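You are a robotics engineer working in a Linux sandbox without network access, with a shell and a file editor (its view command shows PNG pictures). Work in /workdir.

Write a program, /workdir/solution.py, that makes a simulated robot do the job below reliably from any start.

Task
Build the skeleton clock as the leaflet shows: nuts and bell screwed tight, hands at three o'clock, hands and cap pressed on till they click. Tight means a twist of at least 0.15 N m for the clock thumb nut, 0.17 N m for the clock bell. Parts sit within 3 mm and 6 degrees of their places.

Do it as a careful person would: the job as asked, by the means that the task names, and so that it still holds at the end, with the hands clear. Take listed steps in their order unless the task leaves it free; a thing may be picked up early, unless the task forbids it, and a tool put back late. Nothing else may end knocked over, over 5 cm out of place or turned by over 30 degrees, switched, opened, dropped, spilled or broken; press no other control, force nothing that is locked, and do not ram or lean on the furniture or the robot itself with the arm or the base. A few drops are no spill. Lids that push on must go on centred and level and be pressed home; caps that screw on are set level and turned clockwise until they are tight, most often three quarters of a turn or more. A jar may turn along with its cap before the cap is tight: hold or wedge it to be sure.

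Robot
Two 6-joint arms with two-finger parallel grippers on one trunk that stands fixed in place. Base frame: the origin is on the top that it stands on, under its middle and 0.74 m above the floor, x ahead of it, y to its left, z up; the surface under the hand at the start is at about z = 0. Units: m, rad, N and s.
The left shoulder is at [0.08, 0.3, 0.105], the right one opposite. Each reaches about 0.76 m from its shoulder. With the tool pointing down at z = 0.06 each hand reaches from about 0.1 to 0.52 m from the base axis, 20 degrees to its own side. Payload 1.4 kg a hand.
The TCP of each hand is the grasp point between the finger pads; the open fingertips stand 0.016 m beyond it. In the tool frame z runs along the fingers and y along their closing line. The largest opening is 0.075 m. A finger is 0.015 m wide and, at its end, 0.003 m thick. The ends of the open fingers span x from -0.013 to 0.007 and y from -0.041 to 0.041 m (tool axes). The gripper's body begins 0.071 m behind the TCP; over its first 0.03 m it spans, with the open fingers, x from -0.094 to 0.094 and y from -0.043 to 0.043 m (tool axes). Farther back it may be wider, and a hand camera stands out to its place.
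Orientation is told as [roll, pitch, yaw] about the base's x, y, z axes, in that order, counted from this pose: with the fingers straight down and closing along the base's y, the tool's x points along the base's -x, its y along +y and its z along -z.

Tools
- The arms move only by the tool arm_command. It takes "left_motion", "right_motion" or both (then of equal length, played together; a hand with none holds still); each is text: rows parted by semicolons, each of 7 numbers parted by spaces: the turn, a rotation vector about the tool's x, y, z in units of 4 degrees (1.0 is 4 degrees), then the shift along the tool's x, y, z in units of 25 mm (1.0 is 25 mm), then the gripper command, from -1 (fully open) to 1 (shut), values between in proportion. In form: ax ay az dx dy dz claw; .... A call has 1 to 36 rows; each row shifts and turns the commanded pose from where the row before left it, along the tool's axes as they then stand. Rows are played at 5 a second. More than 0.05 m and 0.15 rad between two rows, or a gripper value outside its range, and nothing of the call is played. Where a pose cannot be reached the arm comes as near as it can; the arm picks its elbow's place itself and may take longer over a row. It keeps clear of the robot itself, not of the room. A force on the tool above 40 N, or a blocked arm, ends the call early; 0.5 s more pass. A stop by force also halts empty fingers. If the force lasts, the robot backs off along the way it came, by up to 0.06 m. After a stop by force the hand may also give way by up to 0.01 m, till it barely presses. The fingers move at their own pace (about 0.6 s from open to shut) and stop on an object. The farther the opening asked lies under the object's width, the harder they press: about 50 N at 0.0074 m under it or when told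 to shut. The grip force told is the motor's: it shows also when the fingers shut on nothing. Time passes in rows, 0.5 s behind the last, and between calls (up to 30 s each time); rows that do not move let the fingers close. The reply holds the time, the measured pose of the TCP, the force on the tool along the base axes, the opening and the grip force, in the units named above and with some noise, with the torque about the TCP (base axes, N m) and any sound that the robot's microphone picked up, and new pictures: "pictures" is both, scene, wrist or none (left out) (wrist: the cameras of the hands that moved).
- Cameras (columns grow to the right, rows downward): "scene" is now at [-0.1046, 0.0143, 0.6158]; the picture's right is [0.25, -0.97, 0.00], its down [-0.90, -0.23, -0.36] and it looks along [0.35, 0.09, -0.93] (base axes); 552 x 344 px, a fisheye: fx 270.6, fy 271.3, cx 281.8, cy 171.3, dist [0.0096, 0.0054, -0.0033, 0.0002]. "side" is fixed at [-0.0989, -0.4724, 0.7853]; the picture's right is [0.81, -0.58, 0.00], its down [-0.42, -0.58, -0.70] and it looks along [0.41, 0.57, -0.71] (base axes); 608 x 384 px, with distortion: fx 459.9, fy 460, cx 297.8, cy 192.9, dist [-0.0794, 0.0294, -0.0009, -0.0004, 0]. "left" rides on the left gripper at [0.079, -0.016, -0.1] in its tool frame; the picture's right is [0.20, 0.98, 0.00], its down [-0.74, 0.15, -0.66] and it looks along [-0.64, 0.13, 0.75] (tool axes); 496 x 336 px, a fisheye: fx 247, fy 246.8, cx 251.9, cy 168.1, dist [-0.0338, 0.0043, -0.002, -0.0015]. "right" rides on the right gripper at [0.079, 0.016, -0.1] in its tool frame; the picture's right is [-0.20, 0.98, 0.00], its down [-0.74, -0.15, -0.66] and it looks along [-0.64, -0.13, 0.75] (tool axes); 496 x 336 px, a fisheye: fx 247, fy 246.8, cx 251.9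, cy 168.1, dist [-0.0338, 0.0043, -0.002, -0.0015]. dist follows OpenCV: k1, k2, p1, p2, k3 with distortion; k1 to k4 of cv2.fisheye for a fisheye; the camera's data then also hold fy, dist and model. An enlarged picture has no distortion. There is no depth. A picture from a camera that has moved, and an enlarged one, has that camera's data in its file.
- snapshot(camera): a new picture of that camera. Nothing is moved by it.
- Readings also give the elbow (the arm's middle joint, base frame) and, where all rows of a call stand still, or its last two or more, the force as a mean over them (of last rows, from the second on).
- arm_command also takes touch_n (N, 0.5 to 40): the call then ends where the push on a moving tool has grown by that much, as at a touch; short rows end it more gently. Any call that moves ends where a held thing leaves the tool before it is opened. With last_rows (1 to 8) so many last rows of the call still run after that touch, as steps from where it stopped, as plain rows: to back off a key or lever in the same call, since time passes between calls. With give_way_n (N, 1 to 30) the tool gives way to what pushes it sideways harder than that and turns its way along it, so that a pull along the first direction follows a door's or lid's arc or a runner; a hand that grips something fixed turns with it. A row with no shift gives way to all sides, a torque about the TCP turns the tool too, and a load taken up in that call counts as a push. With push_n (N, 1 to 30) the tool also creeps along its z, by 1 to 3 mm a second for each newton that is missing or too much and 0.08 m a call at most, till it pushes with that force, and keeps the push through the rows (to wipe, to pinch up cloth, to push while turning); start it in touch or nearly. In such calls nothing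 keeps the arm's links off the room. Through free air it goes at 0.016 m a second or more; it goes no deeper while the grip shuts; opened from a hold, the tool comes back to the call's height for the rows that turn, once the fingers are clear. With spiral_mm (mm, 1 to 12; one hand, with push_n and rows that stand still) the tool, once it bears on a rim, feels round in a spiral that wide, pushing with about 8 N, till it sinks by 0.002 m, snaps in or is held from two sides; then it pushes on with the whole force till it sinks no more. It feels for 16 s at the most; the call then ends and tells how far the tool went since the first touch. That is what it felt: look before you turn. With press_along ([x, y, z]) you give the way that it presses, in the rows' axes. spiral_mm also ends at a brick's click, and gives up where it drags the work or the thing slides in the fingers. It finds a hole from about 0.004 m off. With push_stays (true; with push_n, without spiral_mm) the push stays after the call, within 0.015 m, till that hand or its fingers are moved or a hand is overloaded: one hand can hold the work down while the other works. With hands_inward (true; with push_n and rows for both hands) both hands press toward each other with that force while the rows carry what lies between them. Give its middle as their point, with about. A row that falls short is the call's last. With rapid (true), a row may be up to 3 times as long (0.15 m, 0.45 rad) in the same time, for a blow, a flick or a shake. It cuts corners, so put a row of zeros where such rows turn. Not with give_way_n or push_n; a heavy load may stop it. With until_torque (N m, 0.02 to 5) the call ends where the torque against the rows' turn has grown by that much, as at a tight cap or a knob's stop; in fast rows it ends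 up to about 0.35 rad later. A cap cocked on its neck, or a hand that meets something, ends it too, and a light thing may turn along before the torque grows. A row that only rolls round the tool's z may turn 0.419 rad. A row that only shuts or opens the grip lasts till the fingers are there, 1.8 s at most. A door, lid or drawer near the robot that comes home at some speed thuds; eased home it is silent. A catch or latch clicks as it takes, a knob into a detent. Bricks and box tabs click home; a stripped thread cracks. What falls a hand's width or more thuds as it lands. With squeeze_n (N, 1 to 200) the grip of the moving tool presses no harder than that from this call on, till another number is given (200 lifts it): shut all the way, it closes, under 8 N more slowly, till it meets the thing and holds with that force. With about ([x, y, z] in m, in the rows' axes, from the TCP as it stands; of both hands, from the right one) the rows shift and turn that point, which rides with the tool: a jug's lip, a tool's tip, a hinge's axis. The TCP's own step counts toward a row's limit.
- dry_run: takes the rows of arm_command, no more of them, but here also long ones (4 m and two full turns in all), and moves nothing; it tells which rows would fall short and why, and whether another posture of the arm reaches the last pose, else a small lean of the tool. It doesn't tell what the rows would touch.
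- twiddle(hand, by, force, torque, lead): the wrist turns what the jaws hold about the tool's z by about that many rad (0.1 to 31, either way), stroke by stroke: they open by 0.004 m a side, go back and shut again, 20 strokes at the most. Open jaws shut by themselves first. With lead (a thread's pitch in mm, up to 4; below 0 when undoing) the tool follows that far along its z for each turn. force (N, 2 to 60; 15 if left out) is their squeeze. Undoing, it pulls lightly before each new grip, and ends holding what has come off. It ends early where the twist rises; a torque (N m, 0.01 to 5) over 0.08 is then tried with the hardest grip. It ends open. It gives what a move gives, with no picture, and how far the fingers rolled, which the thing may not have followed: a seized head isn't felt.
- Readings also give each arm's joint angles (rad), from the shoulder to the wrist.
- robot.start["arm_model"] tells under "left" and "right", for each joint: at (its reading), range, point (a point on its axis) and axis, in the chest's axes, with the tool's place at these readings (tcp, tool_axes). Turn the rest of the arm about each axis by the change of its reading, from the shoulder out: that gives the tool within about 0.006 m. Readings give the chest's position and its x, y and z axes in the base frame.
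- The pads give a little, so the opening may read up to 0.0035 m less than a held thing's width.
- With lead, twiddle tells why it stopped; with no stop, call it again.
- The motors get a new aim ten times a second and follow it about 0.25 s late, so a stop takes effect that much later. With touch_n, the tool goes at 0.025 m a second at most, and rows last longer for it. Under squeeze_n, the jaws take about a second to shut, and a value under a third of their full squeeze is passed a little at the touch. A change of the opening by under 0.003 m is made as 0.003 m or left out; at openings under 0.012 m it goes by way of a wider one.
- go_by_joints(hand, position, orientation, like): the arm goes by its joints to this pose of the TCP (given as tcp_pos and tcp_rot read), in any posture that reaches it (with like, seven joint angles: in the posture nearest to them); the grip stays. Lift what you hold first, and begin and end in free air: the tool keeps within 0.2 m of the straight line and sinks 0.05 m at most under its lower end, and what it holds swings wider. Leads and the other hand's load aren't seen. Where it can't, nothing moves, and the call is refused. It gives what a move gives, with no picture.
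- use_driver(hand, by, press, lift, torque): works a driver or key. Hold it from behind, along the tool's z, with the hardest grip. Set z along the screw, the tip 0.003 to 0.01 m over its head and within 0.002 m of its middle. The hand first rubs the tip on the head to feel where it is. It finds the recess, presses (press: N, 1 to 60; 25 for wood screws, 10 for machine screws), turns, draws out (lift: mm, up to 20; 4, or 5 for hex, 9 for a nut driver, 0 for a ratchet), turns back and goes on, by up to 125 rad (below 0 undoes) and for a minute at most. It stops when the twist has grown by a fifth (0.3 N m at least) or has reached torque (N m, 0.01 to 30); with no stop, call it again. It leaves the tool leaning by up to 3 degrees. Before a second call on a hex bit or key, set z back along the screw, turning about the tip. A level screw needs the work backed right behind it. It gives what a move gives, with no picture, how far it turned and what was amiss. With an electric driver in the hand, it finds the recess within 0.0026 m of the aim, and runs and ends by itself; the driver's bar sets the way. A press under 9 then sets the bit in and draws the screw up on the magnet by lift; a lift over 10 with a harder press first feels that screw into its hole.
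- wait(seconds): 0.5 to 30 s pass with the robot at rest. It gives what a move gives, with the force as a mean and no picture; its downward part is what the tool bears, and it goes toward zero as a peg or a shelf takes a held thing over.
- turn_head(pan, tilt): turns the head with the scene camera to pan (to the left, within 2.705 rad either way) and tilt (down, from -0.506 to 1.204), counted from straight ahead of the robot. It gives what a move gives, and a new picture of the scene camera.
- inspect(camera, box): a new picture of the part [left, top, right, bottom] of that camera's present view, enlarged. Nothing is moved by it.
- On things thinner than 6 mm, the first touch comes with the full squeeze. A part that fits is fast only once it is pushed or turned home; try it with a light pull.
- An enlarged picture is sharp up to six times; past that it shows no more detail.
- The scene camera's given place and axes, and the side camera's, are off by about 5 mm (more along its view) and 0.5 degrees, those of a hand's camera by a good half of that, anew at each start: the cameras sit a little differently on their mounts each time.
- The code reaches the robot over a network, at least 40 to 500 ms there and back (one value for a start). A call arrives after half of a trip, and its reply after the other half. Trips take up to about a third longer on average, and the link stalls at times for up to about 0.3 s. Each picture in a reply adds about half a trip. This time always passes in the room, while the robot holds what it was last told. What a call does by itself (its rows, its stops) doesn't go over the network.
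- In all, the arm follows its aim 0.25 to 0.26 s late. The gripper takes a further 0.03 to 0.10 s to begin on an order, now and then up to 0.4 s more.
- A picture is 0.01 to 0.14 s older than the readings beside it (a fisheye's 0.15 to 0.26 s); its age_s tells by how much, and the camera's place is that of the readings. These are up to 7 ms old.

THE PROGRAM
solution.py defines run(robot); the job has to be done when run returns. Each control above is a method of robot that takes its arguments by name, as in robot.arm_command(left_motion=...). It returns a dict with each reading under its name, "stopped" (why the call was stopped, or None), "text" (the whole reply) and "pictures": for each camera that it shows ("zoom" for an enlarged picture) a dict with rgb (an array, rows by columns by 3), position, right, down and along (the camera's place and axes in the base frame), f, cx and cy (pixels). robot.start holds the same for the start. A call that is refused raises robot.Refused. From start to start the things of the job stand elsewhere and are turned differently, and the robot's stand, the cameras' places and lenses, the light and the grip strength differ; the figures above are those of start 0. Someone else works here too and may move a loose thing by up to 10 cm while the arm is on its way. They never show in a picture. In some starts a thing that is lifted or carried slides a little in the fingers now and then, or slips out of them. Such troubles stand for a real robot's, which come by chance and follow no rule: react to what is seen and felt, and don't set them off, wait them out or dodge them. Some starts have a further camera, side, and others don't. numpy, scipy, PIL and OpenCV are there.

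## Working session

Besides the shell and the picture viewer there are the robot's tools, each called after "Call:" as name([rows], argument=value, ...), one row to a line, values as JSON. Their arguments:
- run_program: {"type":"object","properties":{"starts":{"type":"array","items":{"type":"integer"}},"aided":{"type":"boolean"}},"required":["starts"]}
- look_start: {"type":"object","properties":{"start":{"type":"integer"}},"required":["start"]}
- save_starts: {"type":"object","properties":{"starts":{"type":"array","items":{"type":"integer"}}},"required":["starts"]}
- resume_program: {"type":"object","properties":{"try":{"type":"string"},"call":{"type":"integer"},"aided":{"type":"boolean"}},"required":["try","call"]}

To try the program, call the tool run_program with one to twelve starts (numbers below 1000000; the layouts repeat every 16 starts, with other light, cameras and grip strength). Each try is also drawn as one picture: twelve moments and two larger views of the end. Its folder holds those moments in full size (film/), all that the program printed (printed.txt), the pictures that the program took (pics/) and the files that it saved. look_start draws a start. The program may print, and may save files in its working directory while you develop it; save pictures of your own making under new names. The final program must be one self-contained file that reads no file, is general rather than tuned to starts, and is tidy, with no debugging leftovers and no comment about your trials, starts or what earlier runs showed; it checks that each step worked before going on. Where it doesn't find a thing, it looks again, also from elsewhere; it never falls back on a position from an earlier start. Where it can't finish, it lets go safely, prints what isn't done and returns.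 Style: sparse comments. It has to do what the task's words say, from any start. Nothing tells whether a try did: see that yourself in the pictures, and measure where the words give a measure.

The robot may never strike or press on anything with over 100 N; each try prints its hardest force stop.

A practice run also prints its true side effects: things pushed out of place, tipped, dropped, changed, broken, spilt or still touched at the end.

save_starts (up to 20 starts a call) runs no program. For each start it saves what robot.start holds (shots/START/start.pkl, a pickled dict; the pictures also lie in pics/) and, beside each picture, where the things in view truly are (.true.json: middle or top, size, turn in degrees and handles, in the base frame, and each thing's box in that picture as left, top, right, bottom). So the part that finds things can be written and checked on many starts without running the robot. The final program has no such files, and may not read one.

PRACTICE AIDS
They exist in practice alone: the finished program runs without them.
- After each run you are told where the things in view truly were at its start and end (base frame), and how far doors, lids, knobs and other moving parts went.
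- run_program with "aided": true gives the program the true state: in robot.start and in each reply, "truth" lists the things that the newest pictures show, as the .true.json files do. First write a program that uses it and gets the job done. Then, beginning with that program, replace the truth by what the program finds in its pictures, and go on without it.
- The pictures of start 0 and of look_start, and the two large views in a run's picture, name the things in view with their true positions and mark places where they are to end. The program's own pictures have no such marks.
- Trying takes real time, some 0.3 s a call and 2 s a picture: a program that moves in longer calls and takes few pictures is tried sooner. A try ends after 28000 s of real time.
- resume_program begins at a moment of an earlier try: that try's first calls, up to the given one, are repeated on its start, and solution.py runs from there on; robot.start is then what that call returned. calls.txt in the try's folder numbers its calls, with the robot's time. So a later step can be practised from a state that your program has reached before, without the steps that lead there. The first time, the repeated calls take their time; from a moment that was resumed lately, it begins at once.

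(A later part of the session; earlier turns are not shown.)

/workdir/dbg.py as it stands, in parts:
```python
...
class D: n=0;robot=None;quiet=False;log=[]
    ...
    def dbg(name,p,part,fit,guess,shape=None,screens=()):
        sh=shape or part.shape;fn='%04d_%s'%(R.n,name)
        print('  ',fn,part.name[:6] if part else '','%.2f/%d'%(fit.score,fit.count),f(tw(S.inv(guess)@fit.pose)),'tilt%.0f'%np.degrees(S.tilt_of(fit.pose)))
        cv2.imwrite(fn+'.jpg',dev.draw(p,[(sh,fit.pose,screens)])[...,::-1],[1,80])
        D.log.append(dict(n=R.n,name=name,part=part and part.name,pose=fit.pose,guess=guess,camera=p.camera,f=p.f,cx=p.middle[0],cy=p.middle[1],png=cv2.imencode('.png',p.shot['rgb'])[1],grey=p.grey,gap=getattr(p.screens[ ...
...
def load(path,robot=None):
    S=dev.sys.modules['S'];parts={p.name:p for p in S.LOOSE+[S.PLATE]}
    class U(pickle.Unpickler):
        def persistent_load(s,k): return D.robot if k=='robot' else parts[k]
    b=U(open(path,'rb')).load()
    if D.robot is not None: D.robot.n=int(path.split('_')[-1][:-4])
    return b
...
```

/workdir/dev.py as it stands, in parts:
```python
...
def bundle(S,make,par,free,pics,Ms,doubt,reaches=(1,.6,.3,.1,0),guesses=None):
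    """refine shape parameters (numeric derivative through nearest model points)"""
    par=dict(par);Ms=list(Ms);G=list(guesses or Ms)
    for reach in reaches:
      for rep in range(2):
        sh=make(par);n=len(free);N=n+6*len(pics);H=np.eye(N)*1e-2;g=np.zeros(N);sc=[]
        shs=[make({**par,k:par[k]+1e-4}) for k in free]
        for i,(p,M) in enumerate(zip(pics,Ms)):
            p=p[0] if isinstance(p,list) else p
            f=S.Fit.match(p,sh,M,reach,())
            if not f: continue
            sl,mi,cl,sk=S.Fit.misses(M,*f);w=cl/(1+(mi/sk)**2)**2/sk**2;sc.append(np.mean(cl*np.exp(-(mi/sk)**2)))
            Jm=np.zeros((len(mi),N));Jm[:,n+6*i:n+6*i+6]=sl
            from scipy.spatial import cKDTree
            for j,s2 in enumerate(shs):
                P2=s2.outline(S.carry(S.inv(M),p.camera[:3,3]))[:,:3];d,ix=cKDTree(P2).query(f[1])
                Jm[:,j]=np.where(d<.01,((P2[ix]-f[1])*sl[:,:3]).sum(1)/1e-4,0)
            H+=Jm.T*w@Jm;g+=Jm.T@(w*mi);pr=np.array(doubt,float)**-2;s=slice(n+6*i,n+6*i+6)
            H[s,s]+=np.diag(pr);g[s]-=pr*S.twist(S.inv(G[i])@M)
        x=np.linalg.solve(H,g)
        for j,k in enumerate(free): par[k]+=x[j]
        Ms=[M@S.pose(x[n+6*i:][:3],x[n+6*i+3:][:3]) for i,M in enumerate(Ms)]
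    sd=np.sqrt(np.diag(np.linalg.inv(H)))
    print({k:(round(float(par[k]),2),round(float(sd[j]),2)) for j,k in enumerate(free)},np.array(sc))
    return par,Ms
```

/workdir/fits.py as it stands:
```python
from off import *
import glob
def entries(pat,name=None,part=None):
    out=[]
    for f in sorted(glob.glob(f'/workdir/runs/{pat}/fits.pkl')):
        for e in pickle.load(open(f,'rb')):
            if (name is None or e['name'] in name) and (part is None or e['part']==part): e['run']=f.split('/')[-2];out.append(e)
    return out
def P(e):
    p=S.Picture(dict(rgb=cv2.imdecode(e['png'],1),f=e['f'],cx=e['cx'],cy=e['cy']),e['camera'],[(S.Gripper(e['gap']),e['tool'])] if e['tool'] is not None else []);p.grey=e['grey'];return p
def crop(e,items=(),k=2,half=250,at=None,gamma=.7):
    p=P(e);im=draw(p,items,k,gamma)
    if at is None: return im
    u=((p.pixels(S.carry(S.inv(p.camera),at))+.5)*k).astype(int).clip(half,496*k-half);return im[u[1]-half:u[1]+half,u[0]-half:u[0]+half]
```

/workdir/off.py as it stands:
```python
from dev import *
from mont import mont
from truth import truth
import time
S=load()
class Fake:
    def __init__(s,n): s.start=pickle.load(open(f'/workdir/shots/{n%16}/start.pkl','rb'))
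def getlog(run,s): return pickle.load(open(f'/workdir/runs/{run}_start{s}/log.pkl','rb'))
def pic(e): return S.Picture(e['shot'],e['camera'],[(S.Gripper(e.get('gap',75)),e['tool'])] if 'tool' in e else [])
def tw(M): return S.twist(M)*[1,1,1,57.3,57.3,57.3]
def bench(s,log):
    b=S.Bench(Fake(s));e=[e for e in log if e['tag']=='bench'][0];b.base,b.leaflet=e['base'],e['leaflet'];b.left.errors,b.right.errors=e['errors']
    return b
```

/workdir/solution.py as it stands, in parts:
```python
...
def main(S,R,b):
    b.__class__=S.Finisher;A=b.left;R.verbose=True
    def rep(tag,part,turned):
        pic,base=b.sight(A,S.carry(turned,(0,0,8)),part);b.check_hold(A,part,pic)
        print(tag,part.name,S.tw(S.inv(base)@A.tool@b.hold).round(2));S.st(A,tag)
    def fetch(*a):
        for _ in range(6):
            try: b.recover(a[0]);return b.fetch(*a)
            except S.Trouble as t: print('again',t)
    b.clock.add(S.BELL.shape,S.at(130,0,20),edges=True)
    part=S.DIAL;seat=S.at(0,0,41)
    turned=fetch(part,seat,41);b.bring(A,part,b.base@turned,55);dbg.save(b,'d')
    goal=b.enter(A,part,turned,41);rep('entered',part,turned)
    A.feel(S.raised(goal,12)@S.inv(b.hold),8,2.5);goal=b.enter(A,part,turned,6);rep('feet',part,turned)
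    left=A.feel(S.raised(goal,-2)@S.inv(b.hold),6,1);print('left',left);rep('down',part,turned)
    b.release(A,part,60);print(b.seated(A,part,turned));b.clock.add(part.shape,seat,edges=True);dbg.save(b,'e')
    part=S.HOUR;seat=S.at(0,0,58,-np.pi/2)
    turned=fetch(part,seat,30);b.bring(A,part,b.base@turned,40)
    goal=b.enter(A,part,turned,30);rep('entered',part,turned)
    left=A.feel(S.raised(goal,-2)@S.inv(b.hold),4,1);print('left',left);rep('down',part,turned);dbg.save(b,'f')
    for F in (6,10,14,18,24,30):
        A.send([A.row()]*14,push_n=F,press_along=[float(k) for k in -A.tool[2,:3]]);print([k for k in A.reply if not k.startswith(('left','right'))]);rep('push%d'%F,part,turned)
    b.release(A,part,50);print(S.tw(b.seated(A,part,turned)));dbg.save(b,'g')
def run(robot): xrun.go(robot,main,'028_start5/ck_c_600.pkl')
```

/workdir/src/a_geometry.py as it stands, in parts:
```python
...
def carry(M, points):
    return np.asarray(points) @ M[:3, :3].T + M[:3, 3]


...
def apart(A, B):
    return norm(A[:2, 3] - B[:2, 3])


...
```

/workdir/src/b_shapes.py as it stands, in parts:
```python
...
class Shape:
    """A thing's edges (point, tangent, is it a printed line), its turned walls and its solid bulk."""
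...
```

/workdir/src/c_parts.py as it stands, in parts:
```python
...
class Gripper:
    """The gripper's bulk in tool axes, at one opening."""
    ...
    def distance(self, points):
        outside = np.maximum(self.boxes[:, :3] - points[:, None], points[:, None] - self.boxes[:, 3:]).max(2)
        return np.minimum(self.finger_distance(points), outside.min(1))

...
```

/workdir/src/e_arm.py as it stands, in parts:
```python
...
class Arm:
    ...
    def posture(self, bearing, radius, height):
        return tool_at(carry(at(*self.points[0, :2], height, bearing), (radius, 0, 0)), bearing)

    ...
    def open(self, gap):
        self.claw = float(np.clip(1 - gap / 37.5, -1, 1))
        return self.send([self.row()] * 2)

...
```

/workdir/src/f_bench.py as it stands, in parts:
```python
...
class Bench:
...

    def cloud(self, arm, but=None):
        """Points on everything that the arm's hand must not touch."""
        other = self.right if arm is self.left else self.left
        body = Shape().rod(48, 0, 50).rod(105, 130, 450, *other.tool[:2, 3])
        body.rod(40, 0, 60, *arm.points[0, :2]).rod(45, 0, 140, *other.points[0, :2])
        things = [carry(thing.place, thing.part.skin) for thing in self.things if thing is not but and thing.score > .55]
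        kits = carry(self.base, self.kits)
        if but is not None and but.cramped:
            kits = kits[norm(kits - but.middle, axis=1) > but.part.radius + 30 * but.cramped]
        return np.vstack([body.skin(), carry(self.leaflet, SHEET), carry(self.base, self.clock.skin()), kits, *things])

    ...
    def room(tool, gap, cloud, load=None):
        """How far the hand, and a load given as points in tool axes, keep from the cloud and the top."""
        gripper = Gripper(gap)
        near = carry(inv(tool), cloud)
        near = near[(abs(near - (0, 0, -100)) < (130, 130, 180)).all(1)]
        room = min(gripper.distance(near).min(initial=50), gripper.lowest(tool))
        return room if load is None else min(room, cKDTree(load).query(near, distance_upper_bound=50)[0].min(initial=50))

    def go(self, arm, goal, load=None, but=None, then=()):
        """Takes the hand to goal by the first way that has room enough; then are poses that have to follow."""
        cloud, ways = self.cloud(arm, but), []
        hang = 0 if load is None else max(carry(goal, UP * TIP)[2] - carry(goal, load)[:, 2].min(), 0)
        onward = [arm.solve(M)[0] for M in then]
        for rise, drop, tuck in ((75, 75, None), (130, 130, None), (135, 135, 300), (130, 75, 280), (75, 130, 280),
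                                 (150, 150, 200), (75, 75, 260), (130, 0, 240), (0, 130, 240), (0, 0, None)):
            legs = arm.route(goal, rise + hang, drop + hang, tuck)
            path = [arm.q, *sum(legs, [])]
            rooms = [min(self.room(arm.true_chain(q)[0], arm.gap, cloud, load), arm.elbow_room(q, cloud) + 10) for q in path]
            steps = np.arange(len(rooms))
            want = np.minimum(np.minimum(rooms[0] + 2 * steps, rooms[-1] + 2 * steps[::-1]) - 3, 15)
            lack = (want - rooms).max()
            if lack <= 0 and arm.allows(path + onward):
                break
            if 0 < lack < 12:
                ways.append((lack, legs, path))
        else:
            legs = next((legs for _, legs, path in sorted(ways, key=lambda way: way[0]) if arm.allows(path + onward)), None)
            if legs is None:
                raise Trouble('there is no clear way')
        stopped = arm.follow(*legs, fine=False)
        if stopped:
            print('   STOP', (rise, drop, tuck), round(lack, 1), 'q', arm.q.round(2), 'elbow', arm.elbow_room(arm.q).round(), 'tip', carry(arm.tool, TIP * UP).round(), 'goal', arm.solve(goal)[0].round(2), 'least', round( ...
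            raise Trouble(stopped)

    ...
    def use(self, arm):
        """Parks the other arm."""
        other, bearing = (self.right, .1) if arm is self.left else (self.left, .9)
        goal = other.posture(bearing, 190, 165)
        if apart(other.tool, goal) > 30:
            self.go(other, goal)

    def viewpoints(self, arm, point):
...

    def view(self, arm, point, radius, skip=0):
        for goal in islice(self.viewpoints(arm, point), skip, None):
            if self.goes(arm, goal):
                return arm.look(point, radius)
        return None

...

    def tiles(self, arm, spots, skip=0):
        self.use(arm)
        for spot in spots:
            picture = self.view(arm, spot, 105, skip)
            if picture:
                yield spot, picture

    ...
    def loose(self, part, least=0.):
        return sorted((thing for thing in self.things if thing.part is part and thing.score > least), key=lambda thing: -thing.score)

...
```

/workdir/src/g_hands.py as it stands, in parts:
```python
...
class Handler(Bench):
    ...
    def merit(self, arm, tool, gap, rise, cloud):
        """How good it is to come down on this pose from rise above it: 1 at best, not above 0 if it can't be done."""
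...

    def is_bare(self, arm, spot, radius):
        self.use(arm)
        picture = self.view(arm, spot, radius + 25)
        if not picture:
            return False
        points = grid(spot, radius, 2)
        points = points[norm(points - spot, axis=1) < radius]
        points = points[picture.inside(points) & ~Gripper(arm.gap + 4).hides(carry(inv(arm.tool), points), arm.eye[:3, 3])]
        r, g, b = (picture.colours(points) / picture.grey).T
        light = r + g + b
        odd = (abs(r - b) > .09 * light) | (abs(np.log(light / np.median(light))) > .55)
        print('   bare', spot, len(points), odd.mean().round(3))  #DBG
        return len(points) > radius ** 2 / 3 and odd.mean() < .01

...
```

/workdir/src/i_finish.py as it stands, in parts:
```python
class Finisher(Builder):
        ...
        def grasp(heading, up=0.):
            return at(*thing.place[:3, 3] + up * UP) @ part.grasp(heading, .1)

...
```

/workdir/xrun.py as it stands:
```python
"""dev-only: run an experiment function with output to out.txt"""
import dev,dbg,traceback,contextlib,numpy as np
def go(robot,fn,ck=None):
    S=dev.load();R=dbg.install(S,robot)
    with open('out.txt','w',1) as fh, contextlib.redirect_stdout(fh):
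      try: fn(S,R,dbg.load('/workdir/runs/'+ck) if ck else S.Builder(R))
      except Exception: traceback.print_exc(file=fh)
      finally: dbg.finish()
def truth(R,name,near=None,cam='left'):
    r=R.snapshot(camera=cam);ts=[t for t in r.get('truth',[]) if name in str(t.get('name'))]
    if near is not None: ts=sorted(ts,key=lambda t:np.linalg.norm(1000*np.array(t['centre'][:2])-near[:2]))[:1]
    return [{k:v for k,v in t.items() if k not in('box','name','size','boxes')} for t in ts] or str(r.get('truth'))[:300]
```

```bash
cd /workdir; d=$(ls -d runs/*_start5 | tail -1); echo $d; grep -v -E '_base|_hold|as much as was asked' $d/out.txt | cut -c1-200
```

```text
runs/031_start5
plan dial [ 429. -239.   19.] 0.84 tilt 0 merit 0.52 lean 0.85
   0603_locate dial 0.86/503 [3.2 -0.0 1.6 -0.1 -0.4 -0.1] tilt0
   0607_locate dial 0.82/469 [-1.6 -0.8 0.0 0.1 -0.1 -0.2] tilt0
   0614_locate dial 0.76/446 [-0.6 -0.5 -0.4 -0.1 0.0 -0.1] tilt0
   616 shut tip [430.2 -242.9 26.4] lag [-0.3 0.7 -0.3] F [-4.4 6.4 0.2] M [-0.13 -0.05 -0.13] gap 19.1 
== checkpoint d 620 t=815 cpu=4
   miss [-3.42  1.2  12.09] [ 0.51  1.41 -1.34]
   miss [-0.35  0.04  5.38] [-0.21 -0.54 -1.19]
   miss [ 0.9  -0.16  3.76] [-0.25 -0.21 -0.54]
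   miss [-0.13  0.06  1.68] [0.28 0.29 0.43]
   628 entered 0.4 tip [308.5 125.7 111.5] lag [-4.8 1.7 0.9] F [2.0 -0.5 1.3] M [0.08 0.11 0.02] gap 19.1 
entered dial [-0.03  0.29 75.66 -0.02 -0.    0.3 ]
   629 entered tip [308.6 125.4 111.8] lag [-4.4 1.7 0.9] F [2.0 -0.5 1.3] M [0.08 0.11 0.02] gap 19.1 
   miss [ 0.63 -0.12  5.07] [-0.07 -0.23  0.45]
   miss [ 0.1  -0.82  5.26] [-0.33 -0.04 -0.08]
   miss [-0.12 -0.1   3.16] [ 0.17  0.03 -0.09]
   636 entered 0.7 tip [308.1 124.6 77.0] lag [-3.6 1.8 0.7] F [-0.2 0.4 3.8] M [0.10 0.19 0.04] gap 19.1 
feet dial [ 0.18 -0.17 41.05  0.   -0.22 -0.23]
   637 feet tip [307.8 124.3 76.9] lag [-3.6 2.2 0.6] F [-0.2 0.4 3.8] M [0.10 0.19 0.04] gap 19.1 
left 1.7404061945137863
down dial [ 0.58 -0.57 41.05  0.03 -0.15 -0.35]
   639 down tip [308.2 123.7 77.1] lag [0.2 0.3 -0.0] F [-1.8 1.7 7.8] M [-0.06 -0.10 -0.02] gap 19.1 stopped in row 3 (left hand): the force 
   0643_seated dial 0.88/470 [1.2 -0.5 0.5 -0.0 0.0 -0.1] tilt0
[[ 1.    0.    0.    1.21]
 [-0.    1.    0.   -0.5 ]
 [-0.   -0.    1.   41.52]
 [ 0.    0.    0.    1.  ]]
== checkpoint e 643 t=838 cpu=10
plan hour hand [ 218. -202.    6.] 0.85 tilt 1 merit 0.0 0.0
   bare [115.   5.   0.] 1027 0.0
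   0649_locate hour h 0.79/220 [-1.3 -0.1 3.2 0.3 0.6 0.5] tilt0
   0652_locate hour h 0.76/208 [-0.6 -0.3 0.4 -0.0 0.0 0.4] tilt0
   0655_locate hour h 0.74/206 [0.3 -0.1 0.3 0.0 0.1 -0.0] tilt0
   656 shut tip [217.9 -199.2 9.3] lag [0.6 1.4 0.6] F [1.6 -0.1 1.6] M [-0.09 0.01 -0.01] gap 14.0 
   > 659 dry_run every row is in reach
   663 set down tip [112.1 4.5 9.6] lag [0.0 0.0 0.0] F [-0.1 0.1 -2.6] M [0.11 0.05 0.02] gap 14.0 stopped in row 2 (right hand): the force
   0666_locate hour h 0.74/220 [0.5 -0.2 0.4 0.5 0.5 -2.4] tilt0
plan hour hand [113.   4.  10.] 1.0 tilt 0 merit 0.0 0.0
   > 667 dry_run every row is in reach
   bare [115.   5.   0.] 1027 0.125
   bare [145.   5.   0.] 1027 0.079
   bare [175.   5.   0.] 1027 0.0
   > 675 dry_run every row is in reach
   0677_locate hour h 0.74/220 [-0.1 1.1 0.3 0.0 -0.0 -0.5] tilt0
   0679_locate hour h 0.70/220 [0.1 0.2 -0.7 -0.0 -0.0 0.2] tilt0
   0683_locate hour h 0.67/219 [0.5 -1.3 0.9 -0.0 0.1 0.3] tilt0
   685 shut tip [111.3 4.5 10.8] lag [0.8 -0.2 1.6] F [-0.1 0.0 0.4] M [0.00 0.08 -0.07] gap 14.8 
   > 688 dry_run every row is in reach
   692 set down tip [172.9 5.1 10.8] lag [0.0 0.0 -0.0] F [-2.0 -1.6 -1.3] M [0.02 0.08 -0.05] gap 14.8 stopped in row 3 (right hand): the force
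   0695_locate hour h 0.72/220 [0.8 0.2 0.3 -0.1 0.0 0.1] tilt0
plan hour hand [174.   5.  12.] 1.0 tilt 0 merit 0.0 0.0
   bare [115.   5.   0.] 1027 0.0
   0700_locate hour h 0.72/222 [-0.6 0.6 -2.0 0.1 0.0 -0.6] tilt0
   0702_locate hour h 0.72/222 [-0.7 0.2 0.4 -0.1 -0.0 -0.3] tilt0
   0705_locate hour h 0.73/221 [0.4 -1.0 0.2 -0.0 0.0 0.3] tilt0
   706 shut tip [175.1 5.8 8.5] lag [1.6 2.6 0.7] F [-3.0 -4.5 1.8] M [0.01 -0.12 -0.04] gap 14.8 
   > 709 dry_run every row is in reach
   713 set down tip [114.0 2.2 9.0] lag [0.0 0.0 0.0] F [1.7 1.5 0.2] M [-0.02 0.08 0.06] gap 14.8 stopped in row 2 (right hand): the force
   0716_locate hour h 0.72/222 [0.6 0.4 -0.2 0.2 0.4 0.7] tilt0
plan hour hand [114.   2.  11.] 1.0 tilt 0 merit 0.0 0.0
   > 717 dry_run every row is in reach
   bare [115.   5.   0.] 1027 0.124
   bare [145.   5.   0.] 1027 0.087
   bare [175.   5.   0.] 1027 0.0
   > 725 dry_run every row is in reach
   0727_locate hour h 0.70/222 [-1.7 1.4 -1.4 0.1 0.2 -0.9] tilt0
   0729_locate hour h 0.68/222 [0.0 -0.3 0.7 -0.0 -0.0 0.0] tilt0
   0732_locate hour h 0.63/222 [0.3 -0.3 0.2 -0.1 0.0 0.6] tilt0
   733 shut tip [116.0 2.1 7.7] lag [1.8 -0.5 0.9] F [-0.0 1.2 4.3] M [-0.03 -0.04 -0.07] gap 14.0 
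   > 736 dry_run every row is in reach
   743 set down tip [179.4 5.3 8.7] lag [0.0 0.0 0.0] F [1.7 6.9 -0.1] M [-0.08 -0.04 -0.02] gap 14.0 stopped in row 3 (right hand): the force
   0746_locate hour h 0.72/223 [0.4 -0.6 0.3 -1.5 -2.5 -2.0] tilt0
again the hour hand does not come within reach
plan hour hand [179.   6.  11.] 1.0 tilt 0 merit 0.0 0.0
   bare [115.   5.   0.] 1027 0.0
   0751_locate hour h 0.73/219 [-0.0 -1.5 0.2 -0.1 0.0 1.1] tilt0
   0755_locate hour h 0.76/209 [-0.2 -0.8 0.0 -0.1 0.0 0.2] tilt0
   0759_locate hour h 0.75/200 [-0.6 0.9 0.2 0.0 0.0 -0.0] tilt0
   761 shut tip [177.0 8.2 11.3] lag [-0.2 1.1 0.9] F [-1.2 -0.6 1.0] M [-0.11 -0.03 0.02] gap 14.0 
   > 764 dry_run every row is in reach
   768 set down tip [109.2 4.7 11.4] lag [-0.0 0.0 -0.0] F [2.2 2.8 0.6] M [-0.05 -0.03 0.02] gap 14.0 stopped in row 3 (right hand): the force
   0771_locate hour h 0.76/210 [0.8 -0.3 0.2 1.2 0.9 -3.0] tilt0
plan hour hand [112.   4.  11.] 1.0 tilt 0 merit 0.0 0.0
   > 772 dry_run every row is in reach
   bare [115.   5.   0.] 1027 0.125
   bare [145.   5.   0.] 1027 0.076
   bare [175.   5.   0.] 1027 0.0
   > 780 dry_run every row is in reach
   0782_locate hour h 0.76/220 [-0.1 1.1 -0.5 -0.0 -0.1 -0.4] tilt0
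   0784_locate hour h 0.75/217 [-0.5 -0.0 0.5 -0.0 -0.0 0.1] tilt0
   0787_locate hour h 0.68/213 [0.1 -0.9 -0.1 -0.0 0.1 0.3] tilt0
   788 shut tip [110.6 3.5 10.6] lag [-0.3 1.9 0.6] F [-2.2 -4.4 2.6] M [0.04 -0.17 0.04] gap 14.0 
   > 791 dry_run every row is in reach
   795 set down tip [170.7 4.1 10.4] lag [0.0 0.0 -0.0] F [0.9 0.4 0.6] M [-0.06 0.03 -0.01] gap 14.0 stopped in row 3 (right hand): the force
   0798_locate hour h 0.71/220 [0.6 0.2 0.4 0.7 0.7 2.5] tilt0
plan hour hand [172.   3.  11.] 1.0 tilt 0 merit 0.0 0.0
   bare [115.   5.   0.] 1027 0.0
   0803_locate hour h 0.69/220 [-0.0 0.4 -0.7 0.0 -0.1 -0.2] tilt0
   0805_locate hour h 0.72/218 [-0.5 -0.1 0.5 -0.1 0.0 0.1] tilt0
   0808_locate hour h 0.72/212 [-0.3 -0.3 0.1 -0.0 0.0 0.0] tilt0
   809 shut tip [171.2 4.5 10.0] lag [1.6 1.3 -0.0] F [-4.4 -4.4 0.5] M [-0.07 -0.07 -0.03] gap 14.0 
   > 812 dry_run every row is in reach
   816 set down tip [110.8 4.5 10.0] lag [0.0 0.0 0.0] F [-0.8 -2.3 -0.6] M [0.04 0.03 -0.02] gap 14.0 stopped in row 3 (right hand): the force
   0819_locate hour h 0.74/216 [1.1 -0.3 0.6 0.6 0.5 2.9] tilt0
plan hour hand [112.   4.  11.] 1.0 tilt 0 merit 0.0 0.0
   > 820 dry_run every row is in reach
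   bare [115.   5.   0.] 1027 0.127
   bare [145.   5.   0.] 1027 0.076
   bare [175.   5.   0.] 1027 0.0
   > 828 dry_run every row is in reach
   0830_locate hour h 0.70/222 [-1.3 1.9 -1.3 0.2 0.1 -1.4] tilt0
   0834_locate hour h 0.68/222 [-0.2 -0.4 1.2 -0.0 -0.0 -0.1] tilt0
   0837_locate hour h 0.65/222 [-0.2 0.2 -0.4 -0.0 -0.0 0.1] tilt0
   838 shut tip [114.1 3.5 8.2] lag [-1.8 0.8 0.7] F [-0.7 -4.5 0.1] M [-0.01 0.03 0.00] gap 14.0 
   > 841 dry_run every row is in reach
   845 set down tip [174.3 3.1 7.7] lag [-0.0 0.0 0.0] F [0.5 3.2 1.4] M [-0.03 0.00 -0.01] gap 14.0 stopped in row 3 (right hand): the force
   0848_locate hour h 0.70/222 [0.0 -0.3 0.8 0.1 0.2 -0.7] tilt0
again the hour hand does not come within reach
plan hour hand [173.   3.  11.] 1.0 tilt 0 merit 0.0 0.0
   bare [115.   5.   0.] 1027 0.0
   0853_locate hour h 0.72/220 [-0.1 0.3 -0.8 -0.2 -0.0 0.7] tilt0
   0857_locate hour h 0.76/208 [-0.3 -1.1 0.6 -0.0 -0.0 0.3] tilt0
   0860_locate hour h 0.75/206 [0.1 -0.3 -0.3 0.0 0.1 0.1] tilt0
   862 shut tip [171.0 4.9 10.8] lag [-0.1 -0.8 0.9] F [4.3 3.1 2.1] M [-0.08 -0.03 -0.03] gap 14.0 
   > 865 dry_run every row is in reach
   869 set down tip [109.8 3.9 10.7] lag [0.0 0.0 0.0] F [3.6 3.7 -0.9] M [0.04 0.12 0.02] gap 14.0 stopped in row 3 (right hand): the force
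   0872_locate hour h 0.76/211 [0.9 -0.1 0.3 0.8 0.2 -2.5] tilt0
plan hour hand [111.   3.  11.] 1.0 tilt 0 merit 0.0 0.0
   > 873 dry_run every row is in reach
   bare [115.   5.   0.] 1027 0.126
   bare [145.   5.   0.] 1027 0.073
   bare [175.   5.   0.] 1027 0.0
   > 881 dry_run every row is in reach
   0883_locate hour h 0.73/220 [0.0 1.1 -0.3 -0.0 -0.1 -0.6] tilt0
   0887_locate hour h 0.63/214 [-0.1 -0.1 -0.7 3.3 -0.9 -1.3] tilt3
   0892_locate hour h 0.73/214 [0.1 -1.2 1.1 -3.4 1.0 1.6] tilt0
   894 shut tip [110.6 2.6 9.6] lag [2.0 1.6 0.3] F [-0.2 -0.1 0.9] M [-0.13 -0.09 -0.07] gap 13.7 
   > 897 dry_run every row is in reach
   901 set down tip [171.2 3.9 8.7] lag [0.0 -0.0 0.0] F [0.3 -0.1 -0.1] M [0.00 0.08 -0.04] gap 13.7 stopped in row 3 (right hand): the force
   0904_locate hour h 0.75/212 [0.7 -0.1 1.4 0.2 0.5 0.2] tilt0
plan hour hand [172.   3.  12.] 1.0 tilt 0 merit 0.0 0.0
   bare [115.   5.   0.] 1027 0.0
   0909_locate hour h 0.75/222 [0.3 1.0 -1.9 0.0 -0.1 -0.7] tilt0
   0913_locate hour h 0.70/222 [-0.4 0.1 1.3 -0.0 -0.0 -0.2] tilt0
   0917_locate hour h 0.73/222 [-0.1 -0.2 -0.5 -0.0 0.0 0.1] tilt0
   918 shut tip [172.2 2.9 9.2] lag [0.7 1.4 0.8] F [-2.8 -4.2 2.3] M [0.01 -0.11 0.00] gap 14.8 
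   > 921 dry_run every row is in reach
   925 set down tip [112.2 4.8 9.4] lag [0.0 -0.0 0.0] F [2.6 0.7 0.6] M [0.02 0.03 0.05] gap 14.8 stopped in row 3 (right hand): the force
   0928_locate hour h 0.72/222 [0.3 0.5 0.3 0.2 0.2 0.6] tilt0
plan hour hand [113.   4.  11.] 1.0 tilt 0 merit 0.0 0.0
   > 929 dry_run every row is in reach
   bare [115.   5.   0.] 1027 0.124
   bare [145.   5.   0.] 1027 0.08
   bare [175.   5.   0.] 1027 0.0
   > 937 dry_run every row is in reach
   0939_locate hour h 0.75/220 [-1.4 0.5 -1.5 -0.0 -0.0 0.1] tilt0
   0942_locate hour h 0.72/217 [-0.4 -0.3 0.6 -0.0 0.1 0.3] tilt0
   0945_locate hour h 0.73/213 [0.4 -0.3 0.4 0.0 0.0 0.1] tilt0
   946 shut tip [112.8 6.4 10.0] lag [1.6 1.0 1.0] F [0.2 0.1 1.4] M [-0.11 -0.05 0.00] gap 14.0 
   > 949 dry_run every row is in reach
   953 set down tip [172.4 5.2 9.9] lag [0.0 0.0 0.0] F [4.0 2.4 -0.6] M [0.01 0.04 -0.01] gap 14.0 stopped in row 3 (right hand): the force
   0956_locate hour h 0.71/217 [0.6 -0.1 0.6 0.6 0.6 2.5] tilt0
again the hour hand does not come within reach
plan hour hand [173.   5.  11.] 1.0 tilt 0 merit 0.0 0.0
   bare [115.   5.   0.] 1027 0.0
   0961_locate hour h 0.75/220 [-0.4 0.7 -0.7 0.0 -0.0 -0.3] tilt0
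   0963_locate hour h 0.72/219 [-0.2 0.5 0.1 -0.1 0.0 0.0] tilt0
   0966_locate hour h 0.72/212 [-0.3 -0.1 -0.8 0.0 -0.0 0.1] tilt0
   967 shut tip [171.9 4.6 10.0] lag [0.9 2.4 0.4] F [-4.4 -4.9 0.9] M [0.01 -0.09 0.05] gap 14.0 
   > 970 dry_run every row is in reach
   974 set down tip [110.1 3.3 9.6] lag [0.0 0.0 -0.0] F [3.1 2.4 1.3] M [-0.02 0.06 -0.02] gap 14.0 stopped in row 3 (right hand): the force
   0977_locate hour h 0.72/213 [1.0 0.1 0.4 0.3 0.7 3.7] tilt0
plan hour hand [112.   2.  11.] 1.0 tilt 0 merit 0.0 0.0
   > 978 dry_run every row is in reach
   bare [115.   5.   0.] 1027 0.126
   bare [145.   5.   0.] 1027 0.081
   bare [175.   5.   0.] 1027 0.0
   > 986 dry_run every row is in reach
   0988_locate hour h 0.70/222 [-0.9 1.1 -0.7 0.2 0.1 -1.2] tilt0
   0991_locate hour h 0.67/222 [-0.4 0.2 0.9 0.0 -0.0 -0.1] tilt0
   0996_locate hour h 0.65/222 [0.1 0.3 -0.1 -0.1 0.0 0.3] tilt0
   997 shut tip [114.6 1.9 8.9] lag [-0.9 -0.0 1.0] F [-0.5 0.7 2.8] M [-0.06 -0.03 0.03] gap 14.0 
   > 1000 dry_run every row is in reach
   1004 set down tip [176.1 5.1 8.8] lag [0.0 -0.0 0.0] F [-2.5 -5.9 -1.0] M [0.04 0.05 0.00] gap 14.0 stopped in row 3 (right hand): the force
   1007_locate hour h 0.71/222 [-0.0 0.1 0.3 0.2 -0.2 -0.3] tilt0
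plan hour hand [176.   5.  11.] 1.0 tilt 0 merit 0.0 0.0
   bare [115.   5.   0.] 1027 0.0
   1012_locate hour h 0.73/221 [0.1 0.2 -0.8 -0.2 -0.1 0.8] tilt0
   1014_locate hour h 0.75/210 [-0.6 -0.8 0.9 -0.0 0.1 0.2] tilt0
   1017_locate hour h 0.73/207 [0.0 -0.5 -0.1 0.0 0.0 0.1] tilt0
   1018 shut tip [173.7 7.0 12.0] lag [1.2 2.2 0.6] F [-2.6 -3.5 1.8] M [-0.07 -0.06 0.04] gap 14.0 
   > 1021 dry_run every row is in reach
   1025 set down tip [111.4 3.4 12.3] lag [-0.0 -0.0 0.0] F [1.4 1.6 -0.1] M [0.01 0.09 -0.03] gap 13.7 stopped in row 3 (right hand): the force
   1028_locate hour h 0.74/214 [1.1 -0.1 0.2 0.6 0.5 -0.7] tilt0
plan hour hand [112.   2.  11.] 1.0 tilt 0 merit 0.0 0.0
   > 1029 dry_run every row is in reach
   bare [115.   5.   0.] 1027 0.125
   bare [145.   5.   0.] 1027 0.08
   bare [175.   5.   0.] 1027 0.0
   > 1037 dry_run every row is in reach
   1039_locate hour h 0.77/220 [-0.5 1.4 -0.7 0.0 -0.0 -0.5] tilt0
   1041_locate hour h 0.70/219 [1.0 -0.2 0.2 -0.1 -0.0 0.2] tilt0
   1045_locate hour h 0.72/210 [-1.4 -0.6 0.8 -0.0 0.0 0.2] tilt0
   1047 shut tip [112.1 5.5 10.7] lag [1.0 -0.7 0.3] F [-3.0 -5.3 0.3] M [0.04 -0.02 -0.04] gap 14.0 
   > 1050 dry_run every row is in reach
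   1054 set down tip [169.7 5.2 10.0] lag [0.0 -0.0 0.0] F [-0.9 -1.0 -0.2] M [0.03 0.05 -0.03] gap 14.0 stopped in row 3 (right hand): the force
   1057_locate hour h 0.69/220 [0.5 -0.2 0.5 0.8 0.3 3.1] tilt0
again the hour hand does not come within reach
plan hour hand [171.   5.  11.] 1.0 tilt 0 merit 0.0 0.0
   bare [115.   5.   0.] 1027 0.0
   1062_locate hour h 0.74/220 [0.0 0.3 -0.7 0.0 -0.1 -0.3] tilt0
   1066_locate hour h 0.74/217 [-0.6 0.2 0.7 -0.0 0.0 0.1] tilt0
   1069_locate hour h 0.73/211 [-0.3 -0.3 0.1 -0.0 0.1 0.1] tilt0
   1070 shut tip [169.8 6.2 10.7] lag [0.2 1.9 -0.1] F [4.0 3.5 1.2] M [-0.08 -0.05 0.09] gap 14.0 
   > 1073 dry_run every row is in reach
   1077 set down tip [110.1 4.2 10.2] lag [-0.0 -0.0 0.0] F [1.1 1.0 1.3] M [0.04 0.04 -0.03] gap 14.0 stopped in row 3 (right hand): the force
   1080_locate hour h 0.74/212 [0.9 0.1 0.7 0.7 0.7 3.4] tilt0
plan hour hand [112.   3.  11.] 1.0 tilt 0 merit 0.0 0.0
   > 1081 dry_run every row is in reach
   bare [115.   5.   0.] 1027 0.126
   bare [145.   5.   0.] 1027 0.077
   bare [175.   5.   0.] 1027 0.0
   > 1089 dry_run every row is in reach
   1091_locate hour h 0.70/222 [-1.5 2.2 -1.3 0.2 0.1 -1.7] tilt0
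   1095_locate hour h 0.66/222 [0.1 -0.8 1.2 -0.0 -0.0 0.3] tilt0
   1099_locate hour h 0.67/222 [1.1 -1.2 -0.1 -0.1 0.0 0.4] tilt0
   1101 shut tip [112.0 3.3 8.4] lag [0.8 1.5 1.4] F [0.7 0.7 2.5] M [-0.06 -0.04 -0.07] gap 14.0 
   > 1104 dry_run every row is in reach
   1108 set down tip [175.5 1.8 8.3] lag [-0.0 0.0 -0.0] F [-0.2 -0.7 0.8] M [-0.01 0.01 0.03] gap 14.0 stopped in row 3 (right hand): the force
   1111_locate hour h 0.71/223 [-0.1 0.7 0.7 -0.4 0.1 -0.9] tilt0
plan hour hand [176.   2.  11.] 1.0 tilt 0 merit 0.0 0.0
   bare [115.   5.   0.] 1027 0.0
   1116_locate hour h 0.75/221 [0.3 -0.4 -0.9 -0.2 -0.1 0.8] tilt0
   1118_locate hour h 0.74/209 [-1.0 -0.1 0.1 -0.0 0.0 0.1] tilt0
   1124_locate hour h 0.74/206 [0.4 -0.4 0.8 0.0 0.1 0.2] tilt0
   1125 shut tip [173.8 3.6 9.8] lag [0.2 1.0 -0.4] F [4.2 3.4 1.8] M [-0.14 -0.04 0.05] gap 14.0 
   > 1128 dry_run every row is in reach
   1132 set down tip [110.4 4.2 9.7] lag [-0.0 0.0 0.0] F [-0.7 -2.2 -1.5] M [0.01 0.09 -0.01] gap 14.0 stopped in row 3 (right hand): the force
   1135_locate hour h 0.76/210 [0.7 0.5 0.2 1.0 0.5 -2.3] tilt0
plan hour hand [112.   3.  11.] 1.0 tilt 0 merit 0.0 0.0
   > 1136 dry_run every row is in reach
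   bare [115.   5.   0.] 1027 0.122
   bare [145.   5.   0.] 1027 0.07
   bare [175.   5.   0.] 1027 0.0
   > 1144 dry_run every row is in reach
   1146_locate hour h 0.76/220 [-0.3 0.6 -0.2 -0.0 -0.0 -0.4] tilt0
   1149_locate hour h 0.74/219 [-0.5 -0.2 0.2 -0.0 -0.0 0.1] tilt0
   1154_locate hour h 0.69/212 [-0.1 -0.2 -0.0 -0.0 0.1 0.2] tilt0
   1155 shut tip [111.1 3.9 9.6] lag [0.2 0.4 0.5] F [-3.8 -5.5 0.9] M [0.00 -0.04 0.03] gap 14.0 
   > 1158 dry_run every row is in reach
   1162 set down tip [171.0 5.9 9.7] lag [-0.0 0.0 0.0] F [1.3 -1.1 -2.8] M [0.08 0.02 0.04] gap 14.0 stopped in row 2 (right hand): the force
   1165_locate hour h 0.72/221 [0.3 0.5 0.3 0.5 0.2 2.8] tilt0
again the hour hand does not come within reach
plan hour hand [173.   5.  11.] 1.0 tilt 0 merit 0.0 0.0
   bare [115.   5.   0.] 1027 0.001
   1170_locate hour h 0.68/220 [-0.0 0.6 -1.0 0.0 -0.1 -0.3] tilt0
   1174_locate hour h 0.73/217 [-0.3 -0.6 0.8 -0.0 0.1 0.3] tilt0
   1179_locate hour h 0.73/211 [-0.1 -0.1 -0.5 -0.0 0.0 0.1] tilt0
   1180 shut tip [171.7 6.1 11.1] lag [1.9 -0.2 1.6] F [-2.5 -2.7 1.9] M [-0.09 -0.05 -0.01] gap 14.0 
   > 1183 dry_run every row is in reach
   1187 set down tip [113.0 5.8 11.0] lag [-0.0 0.0 0.0] F [0.2 -1.8 -1.3] M [0.05 0.03 0.03] gap 14.0 stopped in row 3 (right hand): the force
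   1190_locate hour h 0.73/215 [0.8 0.3 0.7 0.0 0.1 3.7] tilt0
plan hour hand [114.   5.  11.] 1.0 tilt 0 merit 0.0 0.0
   > 1191 dry_run every row is in reach
   bare [115.   5.   0.] 1027 0.123
   bare [145.   5.   0.] 1027 0.089
   bare [175.   5.   0.] 1027 0.0
   > 1199 dry_run every row is in reach
   1201_locate hour h 0.70/222 [-1.1 1.4 -1.3 0.2 0.1 -1.4] tilt0
   1203_locate hour h 0.67/222 [-0.6 0.3 0.6 -0.0 -0.0 0.1] tilt0
   1206_locate hour h 0.64/222 [0.6 -0.7 0.2 -0.0 0.0 0.5] tilt0
   1207 shut tip [117.4 5.0 8.3] lag [-0.3 -0.2 1.7] F [-0.4 1.1 4.5] M [0.01 -0.02 -0.07] gap 14.0 
   > 1210 dry_run every row is in reach
   1214 set down tip [176.4 3.6 8.5] lag [0.0 0.0 0.0] F [-1.4 -2.5 0.4] M [0.05 -0.03 -0.04] gap 14.0 stopped in row 3 (right hand): the force
   1217_locate hour h 0.72/222 [0.2 -0.0 0.1 -0.4 0.4 -0.7] tilt0
plan hour hand [175.   3.  11.] 1.0 tilt 0 merit 0.0 0.0
   bare [115.   5.   0.] 1027 0.0
   1222_locate hour h 0.73/220 [0.1 0.1 -0.7 -0.2 -0.1 0.8] tilt0
   1226_locate hour h 0.75/208 [-0.8 -0.2 0.8 -0.0 0.1 0.2] tilt0
   1232_locate hour h 0.74/206 [0.0 -0.4 -0.1 0.0 0.0 0.2] tilt0
   1233 shut tip [174.0 4.3 10.3] lag [-2.4 -0.9 1.2] F [1.2 1.0 3.8] M [-0.06 -0.08 -0.02] gap 14.0 
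   > 1236 dry_run every row is in reach
   1240 set down tip [111.3 4.4 10.9] lag [-0.0 -0.0 0.0] F [2.4 0.5 -0.4] M [-0.02 -0.04 0.01] gap 14.0 stopped in row 3 (right hand): the force
   1243_locate hour h 0.73/210 [0.8 -0.3 0.4 0.5 0.4 -1.8] tilt0
plan hour hand [112.   4.  11.] 1.0 tilt 0 merit 0.0 0.0
   > 1244 dry_run every row is in reach
   bare [115.   5.   0.] 1027 0.13
   bare [145.   5.   0.] 1027 0.081
   bare [175.   5.   0.] 1027 0.0
   > 1252 dry_run every row is in reach
   1254_locate hour h 0.73/220 [-0.2 1.6 -0.5 0.0 -0.0 -0.5] tilt0
   1257_locate hour h 0.72/216 [-0.7 -0.1 0.3 -0.0 -0.0 0.1] tilt0
   1262_locate hour h 0.69/212 [-0.0 -0.1 0.2 -0.0 0.0 0.2] tilt0
   1263 shut tip [111.3 2.9 11.6] lag [-0.4 0.2 0.0] F [-1.2 -1.4 0.2] M [-0.05 -0.01 -0.03] gap 14.0 
   > 1266 dry_run every row is in reach
   1270 set down tip [169.7 5.4 11.3] lag [0.0 0.0 0.0] F [0.1 0.0 -0.1] M [0.03 0.04 -0.02] gap 14.0 stopped in row 3 (right hand): the force
   1273_locate hour h 0.73/218 [0.3 -0.1 0.3 1.1 0.7 3.3] tilt0
again the hour hand does not come within reach
Traceback (most recent call last):
  File "/workdir/xrun.py", line 6, in go
    try: fn(S,R,dbg.load('/workdir/runs/'+ck) if ck else S.Builder(R))
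         ~~^^^^^^^^^^^^^^^^^^^^^^^^^^^^^^^^^^^^^^^^^^^^^^^^^^^^^^^^^^^
  File "solution.py", line 20, in main
    turned=fetch(part,seat,30);b.bring(A,part,b.base@turned,40)
                                              ~~~~~~^~~~~~~
ValueError: matmul: Input operand 1 does not have enough dimensions (has 0, gufunc core with signature (n?,k),(k,m?)->(n?,m?) requires 1)
```

```bash
cd /workdir
cat > t7.py <<'E'
from fits import *
import dbg
b=dbg.load('runs/031_start5/ck_e_643.pkl');A=b.left;part=S.HOUR
th=b.loose(part)[0];target=b.base@S.at(0,0,58,-np.pi/2);cloud=b.cloud(A,th)
for lean in (.1,.4):
    g=[part.grasp(w,lean) for w in S.WAYS]
    print('put ',np.round([b.merit(A,target@x,23,42,cloud) for x in g],1))
    print('room',np.round([b.room(target@x,23,cloud) for x in g],1))
    print('take',np.round([b.merit(A,S.at(175,5,3,-.7)@x,28,20,cloud) for x in g],1))
tool=target@g[3];d=S.Gripper(23).distance(S.carry(S.inv(tool),cloud));print(S.carry(S.inv(b.base),cloud[d.argsort()[:3]]))
E
python t7.py
```

```text
put  [ 0.4  0.4  0.5  0.5  0.5  0.5  0.4  0.4  0.3  0.3 -0.9 -0.9 -0.9 -1.  -1.  -1.  -1.  -1.  -1.  -1.  -0.9 -0.9  0.2  0.3]
room [2.6 2.7 2.6 2.6 2.6 2.6 2.7 2.6 2.6 2.6 2.6 2.7 2.6 2.7 2.6 2.6 2.6 2.6 2.8 2.6 2.6 2.6 2.6 2.7]
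take [ 1.   0.5  0.7  0.9 -1.   0.5 -0.9 -1.  -1.  -1.  -1.  -1.  -1.  -1.  -0.9  0.9  0.9  0.9  0.8  1.   1.   1.   1.   1. ]
put  [ 0.4  0.5  0.4  0.5  0.5  0.4  0.5  0.4  0.5  0.3 -0.9 -0.9 -0.9 -1.  -1.  -1.  -1.  -1.  -1.  -1.  -0.9 -0.9 -0.9  0.5]
room [2.3 2.3 2.2 2.5 2.6 2.2 2.4 2.2 2.6 2.5 2.2 2.3 2.3 2.7 2.5 2.2 2.3 2.4 2.8 2.4 2.3 2.2 2.5 2.7]
take [ 1.   0.2  0.1  0.3  0.1  0.3 -0.9 -1.  -1.  -1.  -1.  -1.  -1.  -1.  -0.9  0.4 -1.  -1.  -1.  -1.   0.4  1.   1.   1. ]
[[  2.57  10.13  58.  ]
 [ -9.19  -4.97  58.  ]
 [-10.31  -1.72  58.  ]]
```

```bash
cd /workdir; python - <<'E'
p='src/f_bench.py';s=open(p).read()
s=s.replace('''    def cloud(self, arm, but=None):
        """Points on everything that the arm's hand must not touch."""
        other = self.right if arm is self.left else self.left
        body = Shape().rod(48, 0, 50).rod(105, 130, 450, *other.tool[:2, 3])
''','''    def idle(self, arm):
        """The other arm, and where it waits while this one works."""
        other, bearing = (self.right, .1) if arm is self.left else (self.left, .9)
        return other, other.posture(bearing, 190, 165)

    def cloud(self, arm, but=None, now=False):
        """Points on everything that the arm's hand must not touch, with the other arm as it is now or parked."""
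        other, parked = self.idle(arm)
        body = Shape().rod(48, 0, 50).rod(105, 130, 450, *(other.tool if now else parked)[:2, 3])
''')
s=s.replace("cloud, ways = self.cloud(arm, but), []","cloud, ways = self.cloud(arm, but, True), []")
s=s.replace('''        other, bearing = (self.right, .1) if arm is self.left else (self.left, .9)
        goal = other.posture(bearing, 190, 165)
        if apart(other.tool, goal) > 30:
            self.go(other, goal)
''','''        other, parked = self.idle(arm)
        if apart(other.tool, parked) > 30:
            self.go(other, parked)
''')
s=s.replace('''    def view(self, arm, point, radius, skip=0):
''','''    def view(self, arm, point, radius, skip=0):
        self.use(arm)
''')
s=s.replace('''    def tiles(self, arm, spots, skip=0):
        self.use(arm)
''','''    def tiles(self, arm, spots, skip=0):
''')
open(p,'w').write(s)
p='src/g_hands.py';s=open(p).read()
s=s.replace('''    def is_bare(self, arm, spot, radius):
        self.use(arm)
''','''    def is_bare(self, arm, spot, radius):
''')
open(p,'w').write(s)
s=open('solution.py').read()
a=s.index("    b.clock.add(S.BELL");c=s.index("    part=S.HOUR")
s=s[:a]+s[c:]
s=s.replace("028_start5/ck_c_600","031_start5/ck_e_643").replace("range(6)","range(2)")
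open('solution.py','w').write(s)
E
cat solution.py | tail -12
```

```text
    def fetch(*a):
        for _ in range(2):
            try: b.recover(a[0]);return b.fetch(*a)
            except S.Trouble as t: print('again',t)
    part=S.HOUR;seat=S.at(0,0,58,-np.pi/2)
    turned=fetch(part,seat,30);b.bring(A,part,b.base@turned,40)
    goal=b.enter(A,part,turned,30);rep('entered',part,turned)
    left=A.feel(S.raised(goal,-2)@S.inv(b.hold),4,1);print('left',left);rep('down',part,turned);dbg.save(b,'f')
    for F in (6,10,14,18,24,30):
        A.send([A.row()]*14,push_n=F,press_along=[float(k) for k in -A.tool[2,:3]]);print([k for k in A.reply if not k.startswith(('left','right'))]);rep('push%d'%F,part,turned)
    b.release(A,part,50);print(S.tw(b.seated(A,part,turned)));dbg.save(b,'g')
def run(robot): xrun.go(robot,main,'031_start5/ck_e_643.pkl')
```

Call:
resume_program(try="031_start5", call=643)

```text
start 5: the program ran to its end; ended at 972 s after 95 calls; force stops 1, the hardest at 45 N; side effects: none; picture: runs/032_start5/film.png
truly, at the start (base frame, m): spring barrel middle [0.274, 0.519, 0.008], turned 80.0 degrees; large brass wheel middle [0.174, 0.284, 0.017], turned -20.0 degrees; copper wheel middle [0.122, 0.411, 0.019], turned -8.0 degrees; steel escape wheel middle [0.539, 0.474, 0.021], turned 23.0 degrees; blue anchor middle [0.277, 0.368, 0.031], turned -56.0 degrees; clock pillar middle [0.349, 0.59, 0.022], turned -111.0 degrees; clock pillar middle [0.353, 0.409, 0.032], turned -94.0 degrees; clock pillar middle [0.437, 0.302, 0.032], turned -4.0 degrees; clock pillar middle [0.381, 0.541, 0.022], turned -10.0 degrees; front plate middle [0.38, -0.055, 0.014], turned -90.0 degrees; enamel clock face middle [0.424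, -0.231, 0.015], turned -102.0 degrees; clock thumb nut middle [0.094, 0.131, 0.007], turned 161.0 degrees; clock thumb nut middle [0.174, -0.079, 0.007], turned 45.0 degrees; clock thumb nut middle [0.204, -0.139, 0.007], turned -9.0 degrees; clock thumb nut middle [0.144, -0.13, 0.007], turned 125.0 degrees; short hour hand middle [0.206, -0.209, 0.005], turned -109.0 degrees
truly, at the end (base frame, m): spring barrel middle [0.252, 0.13, 0.033], turned -147.0 degrees; large brass wheel middle [0.295, 0.13, 0.042], turned 38.0 degrees; copper wheel middle [0.323, 0.103, 0.044], turned -145.0 degrees; steel escape wheel middle [0.344, 0.13, 0.046], turned -23.0 degrees; blue anchor middle [0.368, 0.13, 0.046], turned -90.0 degrees; clock pillar middle [0.23, 0.185, 0.047], turned -142.0 degrees; clock pillar middle [0.38, 0.075, 0.047], turned -142.0 degrees; clock pillar middle [0.38, 0.185, 0.047], turned -21.0 degrees; clock pillar middle [0.23, 0.075, 0.047], turned -86.0 degrees; front plate middle [0.305, 0.13, 0.071], turned -90.0 degrees; enamel clock face middle [0.295, 0.129, 0.075], turned -90.0 degrees; clock thumb nut middle [0.094, 0.131, 0.007], turned 161.0 degrees; clock thumb nut middle [0.174, -0.079, 0.007], turned 45.0 degrees; clock thumb nut middle [0.204, -0.139, 0.007], turned -9.0 degrees; clock thumb nut middle [0.144, -0.13, 0.007], turned 125.0 degrees; short hour hand middle [0.295, 0.119, 0.088], turned -89.0 degrees
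```

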